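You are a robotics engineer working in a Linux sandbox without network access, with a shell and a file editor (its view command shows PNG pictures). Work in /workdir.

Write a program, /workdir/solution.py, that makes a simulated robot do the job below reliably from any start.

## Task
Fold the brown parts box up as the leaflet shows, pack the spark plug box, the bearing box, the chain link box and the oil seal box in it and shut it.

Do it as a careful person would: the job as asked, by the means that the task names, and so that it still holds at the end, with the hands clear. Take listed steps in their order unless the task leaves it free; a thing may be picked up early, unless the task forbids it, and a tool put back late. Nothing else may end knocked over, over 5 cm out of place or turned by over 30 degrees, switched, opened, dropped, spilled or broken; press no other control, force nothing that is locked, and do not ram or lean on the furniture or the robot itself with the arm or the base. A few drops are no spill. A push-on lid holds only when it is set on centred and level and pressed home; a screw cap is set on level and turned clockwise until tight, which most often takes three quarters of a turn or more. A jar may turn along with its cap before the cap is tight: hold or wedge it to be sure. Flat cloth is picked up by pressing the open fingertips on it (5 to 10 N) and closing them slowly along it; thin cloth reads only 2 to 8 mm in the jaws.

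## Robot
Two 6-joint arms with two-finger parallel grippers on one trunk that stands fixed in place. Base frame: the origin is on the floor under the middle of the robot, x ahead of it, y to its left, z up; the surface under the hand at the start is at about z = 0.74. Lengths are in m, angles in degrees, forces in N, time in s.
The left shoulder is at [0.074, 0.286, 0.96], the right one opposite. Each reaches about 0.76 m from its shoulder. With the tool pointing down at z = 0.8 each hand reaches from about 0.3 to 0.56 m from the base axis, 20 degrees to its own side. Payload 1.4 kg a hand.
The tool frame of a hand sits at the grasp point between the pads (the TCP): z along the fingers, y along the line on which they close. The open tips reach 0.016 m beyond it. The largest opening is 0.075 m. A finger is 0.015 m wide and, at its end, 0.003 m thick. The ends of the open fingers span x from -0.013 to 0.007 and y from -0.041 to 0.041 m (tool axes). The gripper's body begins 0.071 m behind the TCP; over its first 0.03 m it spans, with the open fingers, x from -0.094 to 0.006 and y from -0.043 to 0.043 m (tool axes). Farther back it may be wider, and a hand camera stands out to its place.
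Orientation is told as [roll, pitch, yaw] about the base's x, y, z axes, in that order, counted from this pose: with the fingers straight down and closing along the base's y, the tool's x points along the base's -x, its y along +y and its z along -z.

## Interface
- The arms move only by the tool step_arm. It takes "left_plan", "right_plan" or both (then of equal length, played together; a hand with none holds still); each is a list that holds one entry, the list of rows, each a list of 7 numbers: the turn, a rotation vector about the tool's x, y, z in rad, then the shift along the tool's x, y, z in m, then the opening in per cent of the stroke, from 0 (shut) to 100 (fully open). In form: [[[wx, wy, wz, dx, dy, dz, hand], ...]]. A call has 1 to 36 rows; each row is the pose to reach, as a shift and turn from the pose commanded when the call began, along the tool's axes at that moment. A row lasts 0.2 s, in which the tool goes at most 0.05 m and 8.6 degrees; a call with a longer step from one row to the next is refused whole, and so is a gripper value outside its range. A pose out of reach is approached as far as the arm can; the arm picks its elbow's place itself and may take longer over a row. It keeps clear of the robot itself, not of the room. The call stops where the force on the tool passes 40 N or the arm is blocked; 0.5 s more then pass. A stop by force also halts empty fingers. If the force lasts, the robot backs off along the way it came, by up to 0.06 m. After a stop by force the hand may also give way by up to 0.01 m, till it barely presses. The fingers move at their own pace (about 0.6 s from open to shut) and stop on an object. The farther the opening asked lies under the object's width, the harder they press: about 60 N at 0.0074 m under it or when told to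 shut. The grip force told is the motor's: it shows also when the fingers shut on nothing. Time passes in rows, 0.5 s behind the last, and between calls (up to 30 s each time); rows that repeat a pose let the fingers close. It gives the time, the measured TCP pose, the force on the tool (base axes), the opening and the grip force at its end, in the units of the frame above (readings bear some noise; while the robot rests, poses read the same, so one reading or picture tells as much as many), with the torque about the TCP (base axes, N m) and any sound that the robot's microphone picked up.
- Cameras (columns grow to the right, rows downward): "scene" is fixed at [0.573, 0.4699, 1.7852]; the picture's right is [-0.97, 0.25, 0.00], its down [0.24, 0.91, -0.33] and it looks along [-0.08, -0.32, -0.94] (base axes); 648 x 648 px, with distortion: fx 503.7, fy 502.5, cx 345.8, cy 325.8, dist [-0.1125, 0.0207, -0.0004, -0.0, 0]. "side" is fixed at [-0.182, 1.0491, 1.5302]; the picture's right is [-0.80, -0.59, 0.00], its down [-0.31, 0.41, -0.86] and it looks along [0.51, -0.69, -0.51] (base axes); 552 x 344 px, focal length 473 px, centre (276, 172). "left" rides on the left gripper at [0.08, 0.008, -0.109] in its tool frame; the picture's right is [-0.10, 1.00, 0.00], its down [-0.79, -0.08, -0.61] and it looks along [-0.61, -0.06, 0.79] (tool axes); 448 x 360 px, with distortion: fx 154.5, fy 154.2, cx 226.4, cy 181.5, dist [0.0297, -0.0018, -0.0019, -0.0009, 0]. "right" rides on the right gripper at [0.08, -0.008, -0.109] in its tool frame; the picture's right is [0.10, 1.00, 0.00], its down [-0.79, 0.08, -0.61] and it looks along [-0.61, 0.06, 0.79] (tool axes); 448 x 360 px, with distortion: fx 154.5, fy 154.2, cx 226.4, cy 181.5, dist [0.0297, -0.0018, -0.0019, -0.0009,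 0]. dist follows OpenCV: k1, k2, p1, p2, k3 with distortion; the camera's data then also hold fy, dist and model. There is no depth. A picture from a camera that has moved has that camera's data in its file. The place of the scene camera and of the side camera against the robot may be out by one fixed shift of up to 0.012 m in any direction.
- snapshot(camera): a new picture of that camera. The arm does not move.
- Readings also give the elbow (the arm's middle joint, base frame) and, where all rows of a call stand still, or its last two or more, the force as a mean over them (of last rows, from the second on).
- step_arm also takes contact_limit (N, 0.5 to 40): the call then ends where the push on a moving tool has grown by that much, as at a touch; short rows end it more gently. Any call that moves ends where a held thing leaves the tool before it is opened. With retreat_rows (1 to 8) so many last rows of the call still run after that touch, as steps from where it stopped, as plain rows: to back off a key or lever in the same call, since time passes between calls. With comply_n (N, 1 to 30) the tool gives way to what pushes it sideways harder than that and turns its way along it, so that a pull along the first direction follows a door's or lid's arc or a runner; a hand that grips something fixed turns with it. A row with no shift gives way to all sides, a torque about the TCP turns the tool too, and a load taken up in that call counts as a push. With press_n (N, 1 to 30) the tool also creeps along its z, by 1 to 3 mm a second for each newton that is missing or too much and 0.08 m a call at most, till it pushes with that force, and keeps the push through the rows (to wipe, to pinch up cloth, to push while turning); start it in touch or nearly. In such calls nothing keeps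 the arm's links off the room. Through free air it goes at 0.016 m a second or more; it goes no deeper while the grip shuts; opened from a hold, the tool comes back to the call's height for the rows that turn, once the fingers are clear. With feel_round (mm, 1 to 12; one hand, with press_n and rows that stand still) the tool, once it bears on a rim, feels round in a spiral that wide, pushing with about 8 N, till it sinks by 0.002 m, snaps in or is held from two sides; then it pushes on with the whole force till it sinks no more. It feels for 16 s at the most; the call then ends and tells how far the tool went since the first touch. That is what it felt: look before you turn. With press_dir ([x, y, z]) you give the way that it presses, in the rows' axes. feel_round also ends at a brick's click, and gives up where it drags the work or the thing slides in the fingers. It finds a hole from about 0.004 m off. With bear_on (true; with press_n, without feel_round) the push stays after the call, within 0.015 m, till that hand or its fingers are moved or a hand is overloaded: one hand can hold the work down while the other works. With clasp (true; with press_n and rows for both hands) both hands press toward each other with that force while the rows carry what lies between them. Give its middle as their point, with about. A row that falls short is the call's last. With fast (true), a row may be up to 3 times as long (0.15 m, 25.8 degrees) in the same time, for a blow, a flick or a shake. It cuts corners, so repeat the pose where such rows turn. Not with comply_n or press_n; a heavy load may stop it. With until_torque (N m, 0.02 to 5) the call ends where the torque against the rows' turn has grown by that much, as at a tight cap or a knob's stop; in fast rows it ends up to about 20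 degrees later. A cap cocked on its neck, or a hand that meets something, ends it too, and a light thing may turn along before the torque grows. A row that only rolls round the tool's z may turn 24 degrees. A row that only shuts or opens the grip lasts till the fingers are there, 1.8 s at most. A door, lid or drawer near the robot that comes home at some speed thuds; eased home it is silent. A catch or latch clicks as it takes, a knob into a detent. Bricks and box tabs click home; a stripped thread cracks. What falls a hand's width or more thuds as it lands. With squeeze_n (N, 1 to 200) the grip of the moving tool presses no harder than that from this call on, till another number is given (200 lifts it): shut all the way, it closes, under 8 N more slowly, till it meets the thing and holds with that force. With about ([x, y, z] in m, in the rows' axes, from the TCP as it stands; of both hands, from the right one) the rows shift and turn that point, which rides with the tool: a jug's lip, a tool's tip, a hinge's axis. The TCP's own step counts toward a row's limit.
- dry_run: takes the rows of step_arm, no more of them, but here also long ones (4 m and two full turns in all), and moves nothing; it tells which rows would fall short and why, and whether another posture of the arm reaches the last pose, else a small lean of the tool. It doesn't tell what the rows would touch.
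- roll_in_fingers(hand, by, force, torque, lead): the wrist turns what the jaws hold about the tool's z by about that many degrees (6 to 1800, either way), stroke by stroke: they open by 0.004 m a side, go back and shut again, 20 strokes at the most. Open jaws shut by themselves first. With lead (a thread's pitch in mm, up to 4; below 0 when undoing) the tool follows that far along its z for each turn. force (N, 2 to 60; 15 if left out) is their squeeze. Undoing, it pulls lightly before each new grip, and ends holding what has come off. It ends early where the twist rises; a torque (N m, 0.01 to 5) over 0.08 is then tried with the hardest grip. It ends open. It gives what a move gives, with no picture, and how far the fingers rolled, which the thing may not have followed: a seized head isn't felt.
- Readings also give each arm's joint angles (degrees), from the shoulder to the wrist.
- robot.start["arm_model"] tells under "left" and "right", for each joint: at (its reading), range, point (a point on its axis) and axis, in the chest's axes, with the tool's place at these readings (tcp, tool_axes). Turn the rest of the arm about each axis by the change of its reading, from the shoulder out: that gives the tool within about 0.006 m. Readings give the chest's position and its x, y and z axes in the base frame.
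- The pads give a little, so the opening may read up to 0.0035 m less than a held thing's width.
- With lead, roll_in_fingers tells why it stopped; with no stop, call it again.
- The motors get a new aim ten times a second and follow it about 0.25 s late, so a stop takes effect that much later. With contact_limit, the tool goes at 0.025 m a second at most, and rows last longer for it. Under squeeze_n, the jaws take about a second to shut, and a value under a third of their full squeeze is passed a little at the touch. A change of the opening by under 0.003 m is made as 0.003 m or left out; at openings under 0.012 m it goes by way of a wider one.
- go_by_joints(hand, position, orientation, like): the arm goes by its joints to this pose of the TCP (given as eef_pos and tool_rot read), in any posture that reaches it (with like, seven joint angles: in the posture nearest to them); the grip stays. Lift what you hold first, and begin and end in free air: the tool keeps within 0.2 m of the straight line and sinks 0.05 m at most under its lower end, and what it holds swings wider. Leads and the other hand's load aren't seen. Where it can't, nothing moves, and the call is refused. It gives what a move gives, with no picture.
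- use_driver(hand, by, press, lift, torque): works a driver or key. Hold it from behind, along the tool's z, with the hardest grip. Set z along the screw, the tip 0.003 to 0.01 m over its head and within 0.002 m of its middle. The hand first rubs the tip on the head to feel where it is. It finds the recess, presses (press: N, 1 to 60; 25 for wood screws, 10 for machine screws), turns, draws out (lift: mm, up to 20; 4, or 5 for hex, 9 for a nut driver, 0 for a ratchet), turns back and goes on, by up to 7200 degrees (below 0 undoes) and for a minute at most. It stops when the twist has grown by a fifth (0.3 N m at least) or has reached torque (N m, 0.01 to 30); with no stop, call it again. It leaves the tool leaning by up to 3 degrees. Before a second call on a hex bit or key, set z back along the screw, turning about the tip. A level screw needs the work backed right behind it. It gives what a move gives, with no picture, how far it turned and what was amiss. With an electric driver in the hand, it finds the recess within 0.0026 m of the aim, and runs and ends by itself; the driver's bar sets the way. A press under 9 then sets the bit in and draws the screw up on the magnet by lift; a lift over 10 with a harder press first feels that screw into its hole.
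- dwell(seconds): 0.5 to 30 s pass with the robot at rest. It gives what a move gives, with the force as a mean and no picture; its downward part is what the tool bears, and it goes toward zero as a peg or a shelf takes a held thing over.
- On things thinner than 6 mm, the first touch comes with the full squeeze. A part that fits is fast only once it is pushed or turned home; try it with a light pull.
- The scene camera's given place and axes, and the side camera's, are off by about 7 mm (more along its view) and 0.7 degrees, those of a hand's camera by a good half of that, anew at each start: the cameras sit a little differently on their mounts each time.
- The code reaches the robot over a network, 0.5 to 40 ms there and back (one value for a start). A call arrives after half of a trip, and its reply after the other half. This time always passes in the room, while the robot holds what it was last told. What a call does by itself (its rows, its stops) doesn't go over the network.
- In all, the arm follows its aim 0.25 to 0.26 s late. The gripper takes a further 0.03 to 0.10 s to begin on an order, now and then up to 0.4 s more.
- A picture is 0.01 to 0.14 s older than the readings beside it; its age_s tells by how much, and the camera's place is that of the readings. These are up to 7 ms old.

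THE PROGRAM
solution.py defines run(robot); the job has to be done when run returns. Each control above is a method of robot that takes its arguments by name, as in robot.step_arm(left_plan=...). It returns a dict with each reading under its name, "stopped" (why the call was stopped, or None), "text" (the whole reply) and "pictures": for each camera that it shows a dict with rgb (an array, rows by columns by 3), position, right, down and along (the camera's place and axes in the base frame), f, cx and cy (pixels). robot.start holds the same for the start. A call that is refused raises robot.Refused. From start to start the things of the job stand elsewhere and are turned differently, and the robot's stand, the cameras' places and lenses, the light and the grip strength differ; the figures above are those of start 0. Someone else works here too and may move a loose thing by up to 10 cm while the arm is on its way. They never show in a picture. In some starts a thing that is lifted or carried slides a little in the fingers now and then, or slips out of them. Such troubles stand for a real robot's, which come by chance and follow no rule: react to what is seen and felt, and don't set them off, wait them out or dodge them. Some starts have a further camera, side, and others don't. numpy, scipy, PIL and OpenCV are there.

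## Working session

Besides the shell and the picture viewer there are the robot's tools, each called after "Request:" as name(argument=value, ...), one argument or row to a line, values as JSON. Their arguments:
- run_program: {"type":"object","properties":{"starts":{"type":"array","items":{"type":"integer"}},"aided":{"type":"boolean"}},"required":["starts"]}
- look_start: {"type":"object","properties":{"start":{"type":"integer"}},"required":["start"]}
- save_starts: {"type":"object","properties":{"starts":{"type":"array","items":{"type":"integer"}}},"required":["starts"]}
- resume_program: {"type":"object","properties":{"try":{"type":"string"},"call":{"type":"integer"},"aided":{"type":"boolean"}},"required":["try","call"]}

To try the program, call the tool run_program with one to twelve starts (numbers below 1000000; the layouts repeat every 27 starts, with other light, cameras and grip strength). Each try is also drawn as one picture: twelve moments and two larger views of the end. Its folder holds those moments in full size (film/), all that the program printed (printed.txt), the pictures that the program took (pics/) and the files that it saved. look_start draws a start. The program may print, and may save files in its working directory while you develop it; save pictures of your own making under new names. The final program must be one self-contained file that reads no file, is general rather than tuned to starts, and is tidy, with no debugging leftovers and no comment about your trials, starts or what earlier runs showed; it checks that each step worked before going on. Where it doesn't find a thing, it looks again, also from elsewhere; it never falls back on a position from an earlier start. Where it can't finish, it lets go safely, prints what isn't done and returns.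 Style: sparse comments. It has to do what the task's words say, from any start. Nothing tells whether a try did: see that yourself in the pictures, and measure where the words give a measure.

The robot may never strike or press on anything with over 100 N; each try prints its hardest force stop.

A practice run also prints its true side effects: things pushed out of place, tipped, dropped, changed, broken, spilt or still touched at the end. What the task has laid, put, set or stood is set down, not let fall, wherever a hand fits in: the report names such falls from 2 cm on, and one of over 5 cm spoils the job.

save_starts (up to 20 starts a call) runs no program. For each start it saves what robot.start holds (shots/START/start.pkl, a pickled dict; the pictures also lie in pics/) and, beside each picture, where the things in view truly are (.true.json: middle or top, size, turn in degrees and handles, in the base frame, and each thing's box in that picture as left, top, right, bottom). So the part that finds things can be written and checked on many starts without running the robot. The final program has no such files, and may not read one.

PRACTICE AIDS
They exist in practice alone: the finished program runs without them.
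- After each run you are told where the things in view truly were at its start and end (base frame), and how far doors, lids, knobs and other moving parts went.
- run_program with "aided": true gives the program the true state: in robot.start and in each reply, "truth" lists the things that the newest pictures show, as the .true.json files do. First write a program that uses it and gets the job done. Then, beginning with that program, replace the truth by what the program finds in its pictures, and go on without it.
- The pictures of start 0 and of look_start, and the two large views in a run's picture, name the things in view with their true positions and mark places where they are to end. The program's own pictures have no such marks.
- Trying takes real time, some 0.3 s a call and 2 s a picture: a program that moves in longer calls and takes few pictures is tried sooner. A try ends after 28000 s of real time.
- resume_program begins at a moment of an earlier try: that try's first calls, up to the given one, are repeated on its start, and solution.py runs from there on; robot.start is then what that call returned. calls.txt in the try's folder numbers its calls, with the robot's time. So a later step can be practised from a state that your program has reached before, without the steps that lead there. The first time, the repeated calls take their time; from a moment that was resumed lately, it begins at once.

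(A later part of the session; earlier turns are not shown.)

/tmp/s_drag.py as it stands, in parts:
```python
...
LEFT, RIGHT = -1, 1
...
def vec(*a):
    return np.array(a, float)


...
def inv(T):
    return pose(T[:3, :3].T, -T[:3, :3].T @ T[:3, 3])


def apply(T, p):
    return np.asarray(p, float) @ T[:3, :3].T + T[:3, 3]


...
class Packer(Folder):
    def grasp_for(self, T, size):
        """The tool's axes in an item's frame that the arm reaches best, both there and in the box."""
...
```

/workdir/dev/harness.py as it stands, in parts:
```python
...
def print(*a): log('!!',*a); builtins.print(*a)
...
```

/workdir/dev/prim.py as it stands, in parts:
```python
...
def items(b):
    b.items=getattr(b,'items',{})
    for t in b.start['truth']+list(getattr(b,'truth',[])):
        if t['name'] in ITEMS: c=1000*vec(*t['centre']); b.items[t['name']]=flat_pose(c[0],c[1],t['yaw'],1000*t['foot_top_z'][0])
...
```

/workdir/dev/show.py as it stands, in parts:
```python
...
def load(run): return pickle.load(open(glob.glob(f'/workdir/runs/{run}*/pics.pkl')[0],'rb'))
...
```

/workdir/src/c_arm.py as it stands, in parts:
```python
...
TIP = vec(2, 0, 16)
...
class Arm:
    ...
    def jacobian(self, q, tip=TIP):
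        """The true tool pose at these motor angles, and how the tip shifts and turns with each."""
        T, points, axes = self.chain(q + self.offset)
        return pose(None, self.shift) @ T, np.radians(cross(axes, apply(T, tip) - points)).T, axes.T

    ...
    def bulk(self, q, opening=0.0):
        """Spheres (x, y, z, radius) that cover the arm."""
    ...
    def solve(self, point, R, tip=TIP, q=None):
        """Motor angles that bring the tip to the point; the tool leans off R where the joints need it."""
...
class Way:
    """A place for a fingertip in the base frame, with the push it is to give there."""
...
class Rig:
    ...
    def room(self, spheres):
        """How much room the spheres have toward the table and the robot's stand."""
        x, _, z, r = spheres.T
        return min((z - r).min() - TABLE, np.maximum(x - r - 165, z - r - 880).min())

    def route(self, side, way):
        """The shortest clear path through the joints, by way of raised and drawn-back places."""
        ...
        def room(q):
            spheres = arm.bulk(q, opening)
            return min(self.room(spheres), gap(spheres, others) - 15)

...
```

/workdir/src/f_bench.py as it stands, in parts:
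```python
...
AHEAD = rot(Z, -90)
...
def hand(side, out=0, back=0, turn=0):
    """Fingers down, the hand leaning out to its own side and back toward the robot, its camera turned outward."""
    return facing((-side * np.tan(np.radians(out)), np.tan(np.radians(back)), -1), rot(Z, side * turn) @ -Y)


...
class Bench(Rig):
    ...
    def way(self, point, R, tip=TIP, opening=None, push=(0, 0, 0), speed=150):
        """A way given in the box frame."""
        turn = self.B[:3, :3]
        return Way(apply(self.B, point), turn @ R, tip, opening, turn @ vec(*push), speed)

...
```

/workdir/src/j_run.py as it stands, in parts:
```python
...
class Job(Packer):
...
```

```bash
cd /workdir && cat src/j_run.py dev/harness.py dev/build.py dev/show.py dev/ll
```

```text
from i_shut import *  # build: drop

SIDE_NAMES = {LEFT: "left", RIGHT: "right"}


class Job(Packer):
    sighted = calibrated = raised = carrying = False

    def first_sight(self):
        self.park(*BOTH)
        self.locate([self.picture()], span=((170, 250), 180))
        self.calibrate(VIEWS[:3])
        self.sighted = True

    def prepare(self):
        self.place(FRONT_WORK)
        self.calibrate(VIEWS)
        self.calibrated = True

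    def steps(self):
        """Each step of the job: its name, whether it is done, the hinges it moves, and how it is done."""
        def bend(what, name, least, action):
            side = "" if name in SWING else SIDE_NAMES[name[1]] + " "
            return f"fold the {side}{what}", self.angles[name] > least, [name], action, name

        return [("find the blank", self.sighted, [], self.first_sight),
                ("lay the blank ready", self.calibrated, [], self.prepare),
                *[bend("side", ("side", s), 72, self.fold_side) for s in (RIGHT, LEFT)],
                *[bend("front ear", ("front ear", s), 74, self.fold_ear) for s in BOTH],
                ("lock the front wall", self.angles["front"] > 82 and self.angles["inner"] > 80, ["front", "inner"], self.roll_front),
                ("press the front wall home", bool(self.fixed), [], self.seat_front),
                *[bend("back ear", ("back ear", s), 74, self.fold_ear) for s in BOTH],
                ("raise the back wall", self.raised, ["back"], self.raise_back),
                *[(f"pack the {name}", name in self.packed, [], self.pack, name) for name in SLOTS],
                bend("lid's flap", "flap", 50, self.crease),
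                *[bend("wing", ("wing", s), 82, self.crease) for s in (RIGHT, LEFT)],
                ("shut the lid", self.angles["back"] + self.angles["lid"] > 174, ["back", "lid", "flap"], self.shut)]

    def inspect(self, expect):
        """Looks at the box with the arms out of the way, and then with each hand from above."""
        pictures = self.locate([self.picture()], expect)
        for s in BOTH:
            way = self.way((s * 55, 0, 150), hand(s, 8, 5, 80), opening=STROKE)
            q, miss, _ = self.arms[s].solve(way.point, way.R)
            if self.sighted and miss < 3 and self.room(self.arms[s].bulk(q, STROKE)) > 20:
                self.travel(s, way)
                pictures.append(self.picture(s))
                self.park(s)
        return self.locate(pictures, {name: self.angles[name] for name in expect})

    def withdraw(self, side):
        """Sets down what the hand carries, lets go and draws back."""
        arm = self.arms[side]
        way = Way(arm.tip(), arm.now[:3, :3], speed=80)
        if self.carrying and side == RIGHT and arm.width > 10:
            way = way.moved((self.floor(*way.point[:2]) + 8 - way.point[2]) * Z)
            self.carrying = False
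            self.go(side, way)
        if way.point[2] < TABLE + 160:
            way.opening = arm.width + 14 if arm.width > arm.opening + 1.5 else None
            self.go(side, way, way, way.backed(45), way.backed(45).moved(45 * Z))
        self.go(side, Way(arm.tip(), arm.now[:3, :3]), squeeze_n=200)

    def clear_hands(self):
        for action, side in itertools.product((self.withdraw, self.park), (RIGHT, LEFT)):
            with suppress(Failed):
                action(side)
        self.carrying = False

    def recover(self, hinges):
        for _ in range(3):
            self.clear_hands()
            with suppress(Failed):
                for s in BOTH:
                    self.jump(s, self.arms[s].goal)
                self.survey(self.inspect({name: self.angles[name] for name in hinges})[0])
                return self.note_packed()

    def work(self):
        """Does the first step that isn't done until all are; gives the names of those left undone."""
        tries = Counter()
        while True:
            left = [step for step in self.steps() if not step[1]]
            if not left or tries[left[0][0]] == 4:
                return [step[0] for step in left]
            name, _, hinges, action, *arguments = left[0]
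            tries[name] += 1
            self.begin(name)  # build: drop
            try:
                action(*arguments)
            except Failed as trouble:
                print(f"{name}: {trouble}")
                self.recover(hinges)


def run(robot):
    job = Job(robot)
    undone = job.work()
    job.clear_hands()
    if undone:
        print("Not done:", "; ".join(undone))
import sys,pickle,builtins,os,glob,time,traceback
np.set_printoptions(precision=1,suppress=True,linewidth=200)
NAMES={'inner wall':'inner','wall top':'top','front wall':'front','back wall':'back','lid':'lid','lid flap':'flap'}
for _s,_n in ((LEFT,'left'),(RIGHT,'right')):
    NAMES.update({_n+' side':('side',_s),_n+' front ear':('front ear',_s),_n+' back ear':('back ear',_s),_n+' lid wing':('wing',_s)})
def short(k): return k if isinstance(k,str) else 'LR'[k[1]>0]+''.join(w[0] for w in k[0].split())
def log(*a):
    with open('log.txt','a') as f: builtins.print(*a,file=f)
def print(*a): log('!!',*a); builtins.print(*a)
class Stop(Exception): pass
class Dev(Job):
    def __init__(s,robot):
        s.n=0; s.clock=0; s.true={}; s.fresh=set(); s.TB=None; s.pics=[]; s.titems={}; s.step=''; s.peak=0
        s.eat(robot.start.get('truth')); super().__init__(robot)
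    def eat(s,truth):
        for t in truth or []:
            if 'now' in t: k=NAMES[t['name'][16:]]; s.true[k]=t['now']; s.fresh.add(k)
            if t['name']=='brown parts box': s.TB=flat_pose(*1000*vec(*t['centre'][:2]),t['yaw'],1000*t['centre'][2]-1.5)
            if t['name'] in ITEMS: s.titems[t['name']]=flat_pose(*1000*vec(*t['centre'][:2]),t['yaw'],1000*t['foot_top_z'][0])
    def call(s,c,**k):
        s.n+=1; r=super().call(c,**k); s.clock=r.get('clock',s.clock)
        if c=='snapshot': s.eat(r.get('truth'))
        if c=='step_arm':
            x=[l for l in r['text'].split('\n') if not l.startswith(('left_','right_','clock','chest','left joints','right joints','stops so far'))]
            if x: log('   #',s.n,x,[a.force.round() for a in s.arms.values()])
            F=max(norm(a.force) for a in s.arms.values())
            if 'trace' in ARGS: log('     ',s.n,*[f'{a.name[0]} goal{apply(inv(s.B)@a.jacobian(a.goal)[0],TIP)} tip{s.here(k)} F{(a.force@s.B[:3,:3]).round()} w{a.width:.1f}' for k,a in s.arms.items() if a.name+'_plan' in s.last])
        return r
    def picture(s,side=None,data=None):
        p=super().picture(side,data)
        s.pics.append(dict(n=s.n,side=side,data={**p.data,'rgb':cv2.imencode('.png',p.data['rgb'])[1]},T=p.T,slack=p.slack,pivot=p.pivot,mask=cv2.imencode('.png',(p.robot/8).clip(0,255).astype('u1'))[1],
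                           step=s.step,true=dict(s.true),TB=s.TB,titems=dict(s.titems),B=getattr(s,'B',None),angles=dict(s.angles)))
        p.rec=s.pics[-1]; return p
    def state(s):
        o=f'box({s.B[0,3]:.0f},{s.B[1,3]:.0f},{yaw_of(s.B):.0f})'
        if s.TB is not None: D=inv(s.TB)@s.B; o+=f' err({D[0,3]:.0f},{D[1,3]:.0f},{yaw_of(D):.1f})'
        for k,a in s.angles.items():
            t=s.true.get(k) if k in s.fresh else None
            if k=='inner' and t is not None: t=(t+s.true.get('top',t))/2
            if (k not in s.fixed and (abs(a)>2.5 or abs(t or 0)>2.5)) or (k in s.fixed and t is not None and abs(t-a)>3): o+=f' {short(k)}={a:.0f}'+(f'/{t:.0f}' if t is not None else '')
        s.fresh=set(); return o
    def locate(s,pictures,expect=None,**k):
        who=[f.function for f in __import__('inspect').stack()[1:4] if f.function not in('look','locate')][0]
        try: return super().locate(pictures,expect,**k)
        finally:
            for p in pictures: p.rec.update(fitB=s.B,fitA=dict(s.angles),fitT=p.T,expect=expect)
            log(f' {s.n} {who}',s.state(),'m',*merits(pictures,s.B,s.angles).round().astype(int),*[p.change[3:].round().astype(int) for p in pictures[1:]])
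    def note(s,tag,cams=('left','right')):
        if 'notes' not in ARGS or s.TB is None: return
        for c in cams: s.picture(dict(left=LEFT,right=RIGHT,scene=None)[c])
        log(f' {s.n} <{tag}>',*[f'{short(k)}={s.true[k]:.0f}' for k in s.fresh if abs(s.true[k])>2 and abs(s.true[k]-90)>3],*[f'{a.name[0]}{s.here(k).round()}F{(a.force@s.B[:3,:3]).round()}' for k,a in s.arms.items() if a.tip()[2]<900]); s.fresh=set()
    def calibrate(s,v):
        try: super().calibrate(v)
        finally: log('  calib',*[f'{a.offset} {a.shift.round()}' for a in s.arms.values()],s.state(),'items',len(s.items))
    def sight(s,side):
        p=super().sight(side)
        if not p: log('   no sight',s.n,side)
        return p
    def better_place(s,*a):
        t=time.process_time(); r=super().better_place(*a)
        if r is not None: log('   place',r,f'{time.process_time()-t:.1f}s')
        return r
    def route(s,side,way):
        r=super().route(side,way)
        if s.least>6: log('   route short',s.n,side,round(s.least))
        return r
    def plan(s,side,ways):
        a=s.arms[side]; q=a.goal; E=[]
        for w in ways: q,m,e=a.solve(w.point,w.R,w.tip,q); E.append(round(e))
        if max(E)>8: log('   lean off',s.n,a.name,max(E))
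        return super().plan(side,ways)
    def play(s,plans,**o):
        s.last=[s.arms[k].name+'_plan' for k in plans]
        n=max(map(len,plans.values())); Q=lambda k,i: plans[k][min(i,len(plans[k])-1)][0] if k in plans else s.arms[k].q
        I=range(0,n,2); g=[gap(s.arms[-1].bulk(Q(-1,i)),s.arms[1].bulk(Q(1,i))) for i in I]
        if min(g)<20: log(f'   gap {min(g):.0f} call {s.n+1}')
        for k in plans:
            S=np.vstack([s.arms[k].bulk(r[0])[2*len(FINGER):] for r in plans[k][::3]]); c=(s.clearance(S[:,:3])-S[:,3]).min()
            if c<3: log(f'   near things {c:.0f} call {s.n+1}')
        super().play(plans,**o)
    def note_packed(s):
        for n,i in s.items.items():
            if i and n in s.titems and s.TB is not None:
                D=inv(s.B)@i[0]; E=inv(s.TB)@s.titems[n]
                if norm(D[:2,3])<130: log('   item',n,D[:3,3].round(),round(wrap(yaw_of(D),180)),'true',E[:3,3].round(),round(wrap(yaw_of(E),180)))
            if not i: log('   item unseen',n)
        super().note_packed()
    def recover(s,h):
        if 'once' in ARGS: s.note('failed',('left','right','scene')); raise Stop
        super().recover(h)
    def begin(s,name):
        s.step=name; log(f'{s.n} t={s.clock:.0f} cpu={time.process_time()-T0:.0f} {name.upper()}')
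        pickle.dump({k:(v if k!='arms' else {j:a.__dict__ for j,a in v.items()}) for k,v in s.__dict__.items() if k not in('robot','pics')},open(f'ck_{s.n}.pkl','wb'))
        if any(a.startswith('stop=') and a[5:] in name for a in ARGS): raise Stop
T0=time.process_time()
def run(robot):
    global T0; T0=time.process_time()
    ck=[a[3:] for a in ARGS if a.startswith('ck=')]
    if ck:
        job=Dev.__new__(Dev); d=pickle.load(open(f'/workdir/runs/{ck[0]}.pkl','rb')); d['angles'].pop('top',0); job.__dict__.update(d); job.robot=robot; job.pics=[]; job.arms={}
        for j,a in d['arms'].items(): job.arms[j]=Arm.__new__(Arm); job.arms[j].__dict__.update(a)
    else: job=Dev(robot)
    try:
        undone=job.work(); job.clear_hands(); log('END',job.n,f't={job.clock:.0f}','undone',undone[:1])
    except Stop: pass
    except Exception: log(traceback.format_exc()); raise
    finally: pickle.dump(job.pics,open('pics.pkl','wb'))
import glob,re,sys
def build(keep=False):
    out=[]
    for f in sorted(glob.glob('/workdir/src/*.py')):
        L=[l for l in open(f) if '# build: drop' not in l or (keep and not l.startswith('from '))]
        out.append(''.join(L).strip('\n'))
    return '\n\n\n'.join(out)+'\n'
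if __name__=='__main__':
    mode=sys.argv[1] if len(sys.argv)>1 else 'final'
    s=build(mode!='final')
    if mode!='final': s+=f'\n\nARGS={sys.argv[2:]!r}\n'+open('/workdir/dev/harness.py').read()
    open('/workdir/solution.py','w').write(s); compile(s,'solution.py','exec'); print(mode,len(s.splitlines()),'lines')
import sys,pickle,glob
sys.path[:0]=['/workdir/src','/workdir/dev']
from d_eye import *
np.set_printoptions(precision=1,suppress=True,linewidth=200)
def load(run): return pickle.load(open(glob.glob(f'/workdir/runs/{run}*/pics.pkl')[0],'rb'))
def rgb(r): return cv2.imdecode(r['data']['rgb'],1)
def sheet(ims,cols,out='/tmp/m.png'):
    h=max(i.shape[0] for i in ims); w=max(i.shape[1] for i in ims)
    ims=[np.pad(i,((0,h-i.shape[0]),(0,w-i.shape[1]),(0,0))) for i in ims]; ims+=[ims[0]*0]*(-len(ims)%cols)
    cv2.imwrite(out,np.vstack([np.hstack(ims[i:i+cols]) for i in range(0,len(ims),cols)]))
def tile(r):
    i=rgb(r)[...,::-1].copy()
    if r['side'] is None:
        p=Picture({**r['data'],'rgb':i},r['T'],None); B=r['TB'] if r['TB'] is not None else r['B']
        i=cv2.resize(cv2.getRectSubPix(i,(224,180),tuple(map(float,p.project(apply(B,(0,40,20)))))),None,fx=2,fy=2,interpolation=cv2.INTER_CUBIC)
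    i=(255*(i/max(np.percentile(i,99),60)).clip(0,1)**.75).astype('u1')
    cv2.putText(i,f"{r['n']} {r['side']}",(5,18),0,.6,(0,255,255),2); return i
if __name__=='__main__':
    run,a,b,cams=sys.argv[1],int(sys.argv[2]),int(sys.argv[3]),sys.argv[4]
    R=[r for r in load(run) if a<=r['n']<=b and {None:'s',-1:'l',1:'r'}[r['side']] in cams]
    sheet([tile(r) for r in R],int(sys.argv[5]) if len(sys.argv)>5 else 4); print(len(R))
#!/bin/bash
n=$(ls -d /workdir/runs/* | tail -1 | xargs basename | cut -d_ -f1)
for d in /workdir/runs/${n}_*; do echo "== $(basename $d)"; cat $d/log.txt 2>/dev/null | ${1:-cat}; done
```

```bash
cd /workdir && cat runs/066_start19/log.txt | cut -c1-230 | tail -40; ls runs/066_start19 | head -30; cat runs/066_start19/printed.txt | tail
```

```text
 98 fold_side box(460,0,-92) err(0,11,-0.2) Ls=87/87 Lfe=-37/-39 Lbe=-38/-39 Rs=87/88 Rfe=-41/-40 Rbe=-40/-40 m 63 44 [-1  0  1]
98 t=172 cpu=24 FOLD THE LEFT FRONT EAR
 102 stay box(460,0,-92) err(0,11,-0.2) Ls=87/87 Lfe=-38/-39 Lbe=-38 Rs=87/88 Rfe=-41/-40 Rbe=-41/-40 m 64 59 [-2  0  2]
 109 fold_ear box(461,2,-92) err(-1,11,0.1) Ls=86/82 Lfe=90/89 Lbe=-38 Rs=88/88 Rfe=-41/-40 Rbe=-41/-40 m 55 49 [0 0 0]
109 t=193 cpu=26 FOLD THE RIGHT FRONT EAR
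 113 stay box(460,3,-92) err(-1,10,-0.2) Ls=86/82 Lfe=90/89 Lbe=-39/-39 Rs=88/88 Rfe=-41/-40 Rbe=-40 m 64 77 [ 4 -2  3]
 120 fold_ear box(461,0,-92) err(0,11,0.2) Ls=86/82 Lfe=89/89 Lbe=-39/-39 Rs=89/89 Rfe=60/64 Rbe=-40 m 51 54 [1 4 0]
120 t=216 cpu=28 FOLD THE RIGHT FRONT EAR
 124 stay box(460,2,-92) err(-1,10,-0.2) Ls=86/82 Lfe=90/89 Lbe=-39/-39 Rs=90/89 Rfe=60/64 Rbe=-40 m 63 35 [3 2 2]
 131 fold_ear box(460,-2,-92) err(2,10,0.2) Ls=87/82 Lfe=89/89 Lbe=-39/-39 Rs=90/87 Rfe=65/66 Rbe=-40 m 49 57 [ 2  5 -1]
131 t=233 cpu=29 FOLD THE RIGHT FRONT EAR
 135 stay box(461,-0,-92) err(1,10,-0.2) Ls=86/82 Lfe=90/89 Lbe=-39/-39 Rs=90/87 Rfe=65/66 Rbe=-40 m 65 31 [3 1 2]
 142 fold_ear box(460,-3,-92) err(2,10,1.3) Ls=87/82 Lfe=89/89 Lbe=-39/-39 Rs=87/82 Rfe=88/86 Rbe=-40 m 50 46 [ 4  4 -1]
142 t=250 cpu=30 LOCK THE FRONT WALL
 146 stay box(461,0,-92) err(-1,10,0.7) Ls=85/82 Lfe=89/89 Lbe=-39 Rs=86/82 Rfe=88/86 Rbe=-40/-39 m 63 39 [2 1 0]
 154 tip_over box(469,9,-92) err(-1,11,-0.1) front=23/19 Ls=85/83 Lfe=88/88 Lbe=-39 Rs=88/88 Rfe=88/86 Rbe=-40/-41 m 68 61 [ 1 -2 -1]
 158 stay box(469,6,-91) err(2,11,0.6) front=21/19 Ls=86/83 Lfe=88/88 Lbe=-40/-38 Rs=87/88 Rfe=89/86 Rbe=-40 m 45 56 [-2  6  2]
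   # 169 ['heard: click, click'] [array([ 0.,  2., 29.]), array([-14.,  -6.,   9.])]
 173 roll_front box(472,3,-90) err(1,11,0.6) front=90/90 inner=88/90 Ls=87/90 Lfe=88/90 Lbe=-40/-38 Rs=88/90 Rfe=89/90 Rbe=-40/-41 m 52 82 [-3  2  2]
173 t=304 cpu=34 PRESS THE FRONT WALL HOME
 176 stay box(472,3,-90) err(1,11,0.6) front=90/90 inner=88/90 Ls=87/90 Lfe=88/90 Lbe=-40/-38 Rs=89/90 Rfe=89/90 Rbe=-40/-41 m 45 53 [-4  2  2]
178 t=311 cpu=34 FOLD THE LEFT BACK EAR
   place [385.  -4. -90.] 1.0s
 182 stay box(472,4,-91) err(0,10,0.3) Lbe=-40 Rbe=-40/-41 m 87 53 [0 3 1]
 188 shift box(383,1,-90) err(1,10,0.0) Lbe=-40 Rbe=-40/-41 m 89 42 [-4  2  1]
 192 stay box(383,1,-90) err(1,10,-0.1) Lbe=-40/-38 Rbe=-40/-41 m 87 51 [1 3 1]
 199 fold_ear box(383,2,-90) err(1,9,-0.1) Lbe=90/91 Rbe=-40 m 70 34 [ 1 -2  0]
199 t=347 cpu=38 FOLD THE RIGHT BACK EAR
 203 stay box(383,4,-91) err(-1,9,-0.5) Lbe=90/91 Rbe=-40/-41 m 85 56 [ 3 -5  2]
 210 fold_ear box(383,3,-90) err(-1,9,-0.2) Lbe=90/91 Rbe=90/89 m 66 45 [ 3  0 -1]
210 t=366 cpu=39 RAISE THE BACK WALL
 214 stay box(384,-0,-90) err(2,10,0.2) Lbe=90/91 Rbe=90/89 m 74 54 [ 0 10  3]
 222 tip_over box(383,8,-89) err(3,10,0.7) back=18/17 Lbe=90/90 Rbe=90/88 m 70 40 [0 7 2]
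 226 stay box(383,11,-90) err(-0,10,0.1) back=18/17 Lbe=90/90 Rbe=89 m 62 -6 [ 1  0 -1]
 230 raise_back box(383,12,-90) err(-1,10,0.3) back=89/88 lid=7/8 Lbe=90/90 Rbe=90/90 Rw=0/4 m 90 41 [ 2 -1  3]
 234 raise_back box(383,11,-90) err(-1,10,0.0) back=35/36 Lbe=90/90 Rbe=89/89 m 72 -31 [0 0 0]
234 t=409 cpu=44 PACK THE BEARING BOX
 243 stay box(352,158,-82) err(2,8,0.4) back=34/34 Lbe=91/90 Rbe=91/89 m 99 -5 [ 7 -4 -4]
!! pack the bearing box: the box has moved
 246 <failed> top=78 back=34 inner=101 r[102.  40.  89.]F[ 5. -0.  8.]
calls.txt
ck_0.pkl
ck_109.pkl
ck_120.pkl
ck_131.pkl
ck_142.pkl
ck_173.pkl
ck_178.pkl
ck_19.pkl
ck_199.pkl
ck_210.pkl
ck_234.pkl
ck_66.pkl
ck_82.pkl
ck_98.pkl
film
film.png
log.txt
pics
pics.pkl
printed.txt
solution.py
pack the bearing box: the box has moved
```

```bash
cd /workdir && cat runs/066_start0/log.txt | cut -c1-200
```

```text
0 t=0 cpu=1 FIND THE BLANK
 3 first_sight box(429,32,-107) err(5,-4,1.0) m 61
 4 calibrate box(429,32,-107) err(5,-4,1.0) m 61
 19 calibrate box(429,32,-107) err(5,-4,1.0) m 61
  calib [ 0.4 -1.1  1.9  0.7  0.3  0.8] [-0.  0.  0.] [ 0.1 -0.8  0.7  3.7  0.4  0.3] [ 3. -1. -5.] box(421,35,-108) err(5,-12,0.3) items 4
19 t=34 cpu=7 LAY THE BLANK READY
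   place [460.  28. -90.] 1.6s
 24 stay box(420,35,-108) err(5,-13,0.3) m 50 29 29 [ 0 -1  0] [3 2 2]
 31 drag box(455,27,-94) err(2,-13,-0.1) m 50 27 24 [ 0 -1  0] [ 0 -2  0]
 34 calibrate box(455,27,-94) err(2,-12,-0.2) m 67
   no sight 63 1
 65 calibrate box(455,27,-94) err(2,-12,-0.1) m 67
  calib [1.  0.1 0.  1.3 0.3 1.1] [-2.  9.  0.] [ 0.9  0.5 -1.6  4.5  0.8  1.6] [ 1. -9. -5.] box(456,28,-95) err(1,-12,-0.6) items 4
65 t=106 cpu=18 FOLD THE RIGHT SIDE
 69 stay box(456,28,-95) err(1,-12,-0.5) m 59 29 [1 1 1]
 75 fold_side box(456,28,-95) err(1,-12,-0.6) Rs=15/16 m 51 20 [0 1 1]
 81 fold_side box(456,28,-95) err(1,-11,-0.7) Rs=88/87 Rfe=-40/-40 Rbe=-40/-40 m 82 42 [-1  1  2]
81 t=140 cpu=21 FOLD THE LEFT SIDE
 85 stay box(456,27,-94) err(2,-12,-0.4) Rs=88/87 Rfe=-41/-40 Rbe=-40/-40 m 48 35 [ 0 -2  1]
 91 fold_side box(456,28,-95) err(2,-13,-0.5) Ls=13/14 Rs=89/87 Rfe=-41/-40 Rbe=-40/-40 m 40 25 [1 0 1]
 97 fold_side box(457,28,-94) err(1,-12,-0.4) Ls=87/86 Lfe=-39/-39 Lbe=-35/-39 Rs=89/87 Rfe=-41/-40 Rbe=-41/-40 m 52 56 [-1 -1  1]
97 t=170 cpu=24 FOLD THE LEFT FRONT EAR
 101 stay box(457,28,-95) err(2,-12,-0.5) Ls=86/86 Lfe=-40/-39 Lbe=-35 Rs=89/87 Rfe=-41/-40 Rbe=-41/-40 m 101 72 [-3  0  2]
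 108 fold_ear box(457,29,-94) err(1,-12,-0.4) Ls=84/82 Lfe=88/88 Lbe=-36 Rs=88/87 Rfe=-41/-40 Rbe=-41/-40 m 81 55 [ 0 -1 -1]
108 t=192 cpu=25 FOLD THE RIGHT FRONT EAR
 112 stay box(458,30,-94) err(0,-11,-0.4) Ls=84/82 Lfe=88/88 Lbe=-36/-38 Rs=88/87 Rfe=-41/-40 Rbe=-41 m 87 65 [-4  2  2]
 119 fold_ear box(457,29,-95) err(1,-12,-0.6) Ls=84/82 Lfe=88/88 Lbe=-36/-38 Rs=86/82 Rfe=88/85 Rbe=-41 m 75 58 [-1  3 -1]
119 t=214 cpu=27 LOCK THE FRONT WALL
 123 stay box(457,28,-95) err(2,-12,-0.5) Ls=84/82 Lfe=89/88 Lbe=-37 Rs=85/82 Rfe=87/85 Rbe=-40/-39 m 110 47 [-1  2  0]
 131 tip_over box(464,35,-94) err(1,-13,-0.4) front=27/24 Ls=84/82 Lfe=89/87 Lbe=-38 Rs=86/88 Rfe=87/84 Rbe=-40/-39 m 111 50 [2 1 1]
 135 stay box(464,35,-95) err(0,-13,-0.6) front=27/24 Ls=84/82 Lfe=89/87 Lbe=-38/-38 Rs=87/88 Rfe=86/84 Rbe=-40 m 67 61 [0 2 0]
   gap 17 call 140
   gap 18 call 141
   # 146 ['heard: click, click'] [array([ 1.,  2., 29.]), array([-9., -3., 10.])]
 150 roll_front box(466,32,-93) err(1,-13,-0.4) front=90/90 inner=94/90 Ls=84/90 Lfe=89/90 Lbe=-38/-38 Rs=89/90 Rfe=86/90 Rbe=-40/-39 m 51 77 [ 0  1 -1]
150 t=270 cpu=30 PRESS THE FRONT WALL HOME
 153 stay box(466,32,-93) err(1,-13,-0.4) front=90/90 inner=94/90 Ls=85/90 Lfe=89/90 Lbe=-38/-38 Rs=90/90 Rfe=86/90 Rbe=-40/-39 m 48 39 [0 0 0]
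155 t=276 cpu=31 FOLD THE LEFT BACK EAR
   place [385.  -4. -90.] 0.9s
 159 stay box(467,32,-93) err(2,-11,-0.4) Lbe=-39 Rbe=-40/-39 m 140 47 [0 2 0]
 165 shift box(383,-4,-90) err(1,-13,-0.2) Lbe=-39 Rbe=-40/-39 m 138 44 [-2 -2  0]
 169 stay box(383,-4,-90) err(1,-13,-0.3) Lbe=-38/-38 Rbe=-40/-39 m 124 57 [0 1 1]
 176 fold_ear box(383,-4,-90) err(1,-13,-0.2) Lbe=88/90 Rbe=-40 m 66 45 [1 0 1]
176 t=311 cpu=34 FOLD THE RIGHT BACK EAR
 180 stay box(383,-2,-91) err(-1,-13,-0.6) Lbe=88/90 Rbe=-39/-39 m 79 54 [ 0 -2  2]
 187 fold_ear box(383,-4,-90) err(-0,-13,-0.4) Lbe=88/90 Rbe=90/90 m 78 39 [ 1  3 -1]
187 t=331 cpu=36 RAISE THE BACK WALL
 191 stay box(384,-5,-90) err(1,-12,-0.2) Lbe=88/90 Rbe=90/90 m 134 45 [0 1 0]
 199 tip_over box(381,-7,-90) err(1,-12,-0.0) back=18/18 Lbe=88/90 Rbe=90/89 m 115 31 [-2  3  0]
 203 stay box(382,-7,-91) err(1,-11,-0.6) back=18 Lbe=88/90 Rbe=90/89 m 50 -4 [-1  1  0]
 207 raise_back box(384,-7,-89) err(-0,-12,-0.2) back=90/90 lid=8/8 Lbe=89/90 Rbe=90 Rw=0/4 m 75 47 [ 0 -2  2]
 211 raise_back box(384,-7,-90) err(-0,-12,-0.7) back=37 Lbe=89/90 Rbe=90/90 m 54 -4 [-1  0  0]
211 t=374 cpu=40 PACK THE BEARING BOX
 220 stay box(383,-8,-89) err(1,-13,-0.4) back=36/37 Lbe=89/90 Rbe=90/90 m 73 21 [ 1  1 -1]
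   item bearing box [-52.  19.   3.] 84 true [-49.  21.   4.] -6
224 t=394 cpu=42 PACK THE SPARK PLUG BOX
 232 stay box(383,-8,-89) err(1,-13,-0.4) back=36/37 Lbe=89/90 Rbe=89/90 m 67 38 [2 2 1]
   item spark plug box [-34. -35.   3.] 89 true [-34. -33.   4.] 90
236 t=415 cpu=43 PACK THE CHAIN LINK BOX
 244 stay box(383,-8,-90) err(0,-12,-0.5) back=36/36 Lbe=88/90 Rbe=90/90 m 96 42 [1 0 0]
   item chain link box [ 6. 36.  3.] -85 true [ 9. 39.  4.] 90
248 t=436 cpu=44 PACK THE OIL SEAL BOX
 256 stay box(383,-8,-89) err(0,-12,-0.4) back=36/36 Lbe=88/90 Rbe=90/90 m 109 40 [1 0 2]
   item oil seal box [ 46. -22.   3.] -2 true [ 46. -20.   4.] 89
260 t=457 cpu=46 FOLD THE LID'S FLAP
   place [325.  -4. -90.] 0.3s
 263 stay box(381,-9,-90) err(2,-12,-0.2) back=36/36 Lbe=88/90 Rbe=90/90 m 111 30 [-2  2  0]
 269 shift box(327,-5,-91) err(1,-12,-0.7) back=36/35 Lbe=88/90 Rbe=90/90 m 86 34 [-3  0  0]
 273 stay box(327,-4,-90) err(0,-12,0.2) back=35/35 Lbe=88/90 Rbe=90/90 m 51 6 [-1  0  2]
 283 crease box(330,-6,-90) err(-0,-11,0.4) back=4/3 flap=63/66 Lbe=88/90 Rbe=90/90 m 76 9 [-5  1 -1]
283 t=490 cpu=50 FOLD THE RIGHT WING
 287 stay box(329,-6,-90) err(-0,-12,0.1) back=5/3 flap=62/66 Lbe=88/90 Rbe=89/90 m 112 10 [-7  2 -2]
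 291 hoist box(327,-5,-90) err(-0,-11,0.4) back=13/13 flap=61/66 Lbe=88/90 Rbe=89/90 m 104 17 [-6  0 -3]
 295 stay box(327,-5,-89) err(-0,-11,0.7) back=13/13 flap=62/66 Lbe=88/90 Rbe=89/90 m 61 20 [-1  1  1]
 306 crease box(326,-4,-90) err(-0,-12,0.2) back=3/3 flap=62/66 Lbe=88/90 Rbe=89/90 Rw=96/94 m 73 44 [ 0  0 -1]
306 t=526 cpu=53 FOLD THE LEFT WING
 310 stay box(326,-4,-90) err(0,-12,0.0) back=2/3 flap=62/66 Lbe=88/90 Rbe=89/90 Rw=96/94 m 121 16 [-5  3  0]
 314 hoist box(324,-4,-90) err(1,-11,-0.2) back=13/14 flap=62/66 Lbe=88/90 Rbe=89/90 Rw=97/94 m 116 22 [-5  1 -3]
 318 stay box(323,-4,-90) err(1,-12,-0.2) back=13/14 flap=62/66 Lbe=88/90 Rbe=89/90 Rw=97/94 m 97 24 [ 0  0 -1]
 329 crease box(323,-3,-90) err(0,-12,0.0) back=2/3 flap=62/66 Lbe=88/90 Lw=96/95 Rbe=89/90 Rw=97/94 m 67 46 [ 0  1 -1]
329 t=562 cpu=57 SHUT THE LID
   place [385.  -4. -90.] 0.3s
 333 stay box(323,-4,-90) err(1,-12,0.1) back=3/3 flap=62 Lbe=88/90 Lw=96 Rbe=89/90 Rw=97 m 126 75 [-1  0  0]
 339 shift box(381,-3,-89) err(1,-12,-0.5) back=3/4 flap=63 Lbe=89/90 Lw=97 Rbe=89/90 Rw=97/94 m 161 86 [-3  1  0]
 342 stay box(381,-2,-90) err(0,-12,-0.6) back=3/4 flap=63/66 Lbe=88/90 Lw=97/95 Rbe=89/90 Rw=98/94 m 170 5 [-2  1 -1]
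   lean off 342 right 16
   lean off 343 right 11
 346 hoist box(377,-0,-89) err(0,-12,-0.1) back=10/10 flap=62/66 Lbe=88/90 Lw=97/95 Rbe=89/90 Rw=98/94 m 167 19 [-3  1  0]
 350 stay box(377,-0,-89) err(0,-12,-0.3) back=9 flap=63/66 Lbe=88/90 Lw=97 Rbe=89/90 Rw=98/94 m 144 18 [-1  0  1]
 359 shut box(377,-1,-89) err(1,-12,-0.3) back=89/90 lid=58/58 flap=64/66 Lbe=87 Lw=97/95 Rbe=89/90 Rw=98/94 m 97 70 29 [-2 -2 -2] [ 3 -1  2]
 364 <flap in> inner=98 flap=110 Rw=94 top=81 lid=63 l[ -2. -52.  94.]F[-4. -9. -0.] r[25. 32. 75.]F[-1.  4.  5.]
 367 <e20> inner=98 flap=108 Rw=94 top=81 lid=78 l[ -3. -59.  62.]F[ 0. -2.  2.] r[25. 27. 62.]F[3. 1. 8.]
 370 <pressed> inner=98 Rw=94 top=81 l[ -5. -61.  60.]F[-0. -3.  1.] r[26. 29. 55.]F[ 1.  2. 10.]
 375 inspect box(376,-0,-89) err(0,-13,-0.4) back=85 lid=93 flap=58/88 Lbe=87 Lw=97/94 Rbe=89/90 Rw=98/94 m 161
 381 inspect box(376,-0,-89) err(0,-13,-0.4) back=86/88 lid=92/92 flap=72/88 Lbe=86/90 Lw=97/94 Rbe=89/90 Rw=98/94 m 154 82 102 [-1 -2  0] [1 3 0]
END 383 t=647 undone []
```

View /workdir/runs/066_start19/film.png

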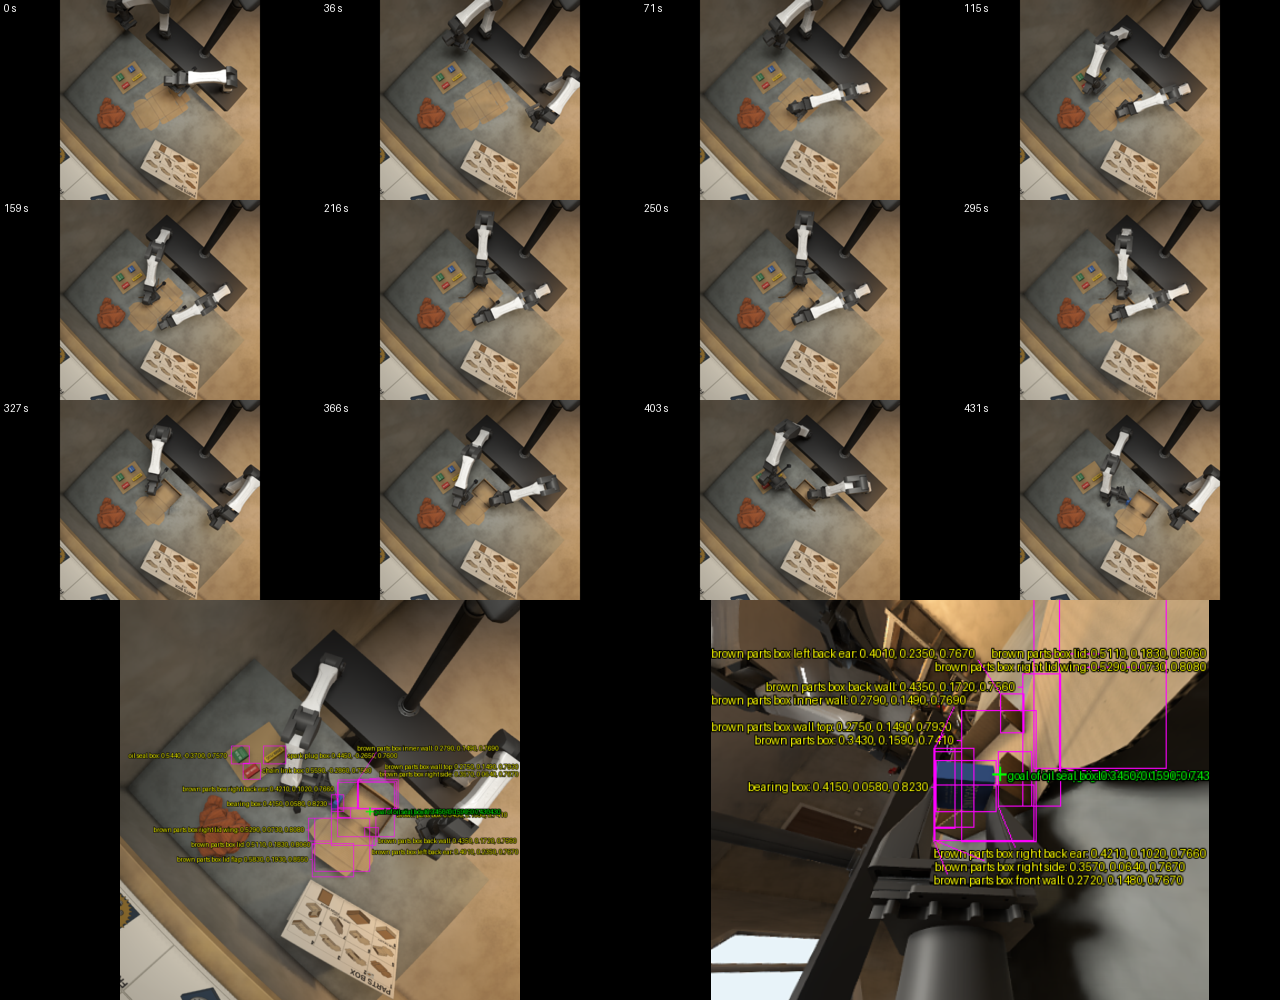

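```bash
cd /workdir && sed -n 228,246p runs/066_start19/calls.txt | cut -c1-260; python dev/show.py 066_start19 226 246 sr 4
```

```text
228 403.2 s step_arm
229 403.2 s snapshot
230 403.4 s snapshot
231 407.6 s step_arm
232 409.4 s step_arm
233 409.4 s snapshot
234 409.5 s snapshot
235 412.9 s step_arm
236 416.2 s step_arm
237 416.2 s snapshot
238 420.6 s step_arm
239 424.1 s step_arm
240 425.3 s step_arm
241 429.9 s step_arm
242 429.9 s snapshot
243 430.1 s snapshot
244 430.5 s snapshot
245 430.6 s snapshot
246 430.6 s snapshot
10
```

```bash
cd /workdir && cat > /tmp/r19.py <<'E'
import sys,pickle
sys.path[:0]=['/workdir/src','/workdir/dev']
from j_run import *
np.set_printoptions(precision=1,suppress=True,linewidth=200)
def restore(ck):
    job=Job.__new__(Job); d=pickle.load(open(f'/workdir/runs/{ck}.pkl','rb')); job.__dict__.update(d); job.arms={}
    for j,a in d['arms'].items(): job.arms[j]=Arm.__new__(Arm); job.arms[j].__dict__.update(a)
    return job
if __name__=='__main__':
    j=restore('066_start19/ck_234'); arm=j.arms[RIGHT]
    q=j.arms[LEFT].solve(vec(240,350,950),AHEAD@hand(LEFT,0,0,20))[0]; j.arms[LEFT].q=q
    T,size=j.items.pop('bearing box'); R,lean=j.grasp_for(T,size); print(T[:3,3],lean)
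    g=Way(apply(T,72*Z),T[:3,:3]@R); arm.goal=arm.q=arm.solve(g.point,g.R)[0]; arm.opening=0
    slot=j.way((-55,22,80),hand(RIGHT,lean,0,90))
    path=j.route(RIGHT,slot); print(j.least)
    for a,b in zip(path,path[1:]):
        for t in np.linspace(0,1,8):
            q=a+t*(b-a); S=arm.bulk(q,45); tip=apply(arm.jacobian(q)[0],TIP)
            print(q,apply(inv(j.B),tip),round(j.room(S)),round(j.room(np.array([[*tip,28]]))))
E
python /tmp/r19.py
```

```text
[ 442.  -349.9  749. ] 20
0
[ -7.1  26.4 105.7  34.1  91.4   1.8] [361.   59.3  81. ] 51 44
[ -7.1  26.4 105.7  34.1  91.4   1.8] [361.   59.3  81. ] 51 44
[ -7.1  26.4 105.7  34.1  91.4   1.8] [361.   59.3  81. ] 51 44
[ -7.1  26.4 105.7  34.1  91.4   1.8] [361.   59.3  81. ] 51 44
[ -7.1  26.4 105.7  34.1  91.4   1.8] [361.   59.3  81. ] 51 44
[ -7.1  26.4 105.7  34.1  91.4   1.8] [361.   59.3  81. ] 51 44
[ -7.1  26.4 105.7  34.1  91.4   1.8] [361.   59.3  81. ] 51 44
[ -7.1  26.4 105.7  34.1  91.4   1.8] [361.   59.3  81. ] 51 44
[ -7.1  26.4 105.7  34.1  91.4   1.8] [361.   59.3  81. ] 51 44
[ 0.4 30.2 99.2 37.6 89.2 -4.9] [309.1  81.   82.7] 50 27
[  7.9  34.1  92.7  41.1  87.  -11.6] [252.5  95.   83.8] 51 27
[ 15.4  37.9  86.1  44.6  84.8 -18.3] [192.2 100.3  84.2] 51 55
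[ 22.9  41.7  79.6  48.1  82.6 -25. ] [129.7  96.1  84. ] 32 15
[ 30.4  45.5  73.1  51.6  80.4 -31.7] [66.5 81.8 83.2] 31 6
[ 37.9  49.3  66.5  55.1  78.2 -38.4] [ 4.4 57.1 81.9] 46 25
[ 45.3  53.1  60.   58.5  76.  -45. ] [-55.  22.  80.] 34 20
[ 45.3  53.1  60.   58.5  76.  -45. ] [-55.  22.  80.] 34 20
[ 45.3  53.1  60.   58.5  76.  -45. ] [-55.  22.  80.] 34 20
[ 45.3  53.1  60.   58.5  76.  -45. ] [-55.  22.  80.] 34 20
[ 45.3  53.1  60.   58.5  76.  -45. ] [-55.  22.  80.] 34 20
[ 45.3  53.1  60.   58.5  76.  -45. ] [-55.  22.  80.] 34 20
[ 45.3  53.1  60.   58.5  76.  -45. ] [-55.  22.  80.] 34 20
[ 45.3  53.1  60.   58.5  76.  -45. ] [-55.  22.  80.] 34 20
[ 45.3  53.1  60.   58.5  76.  -45. ] [-55.  22.  80.] 34 20
```

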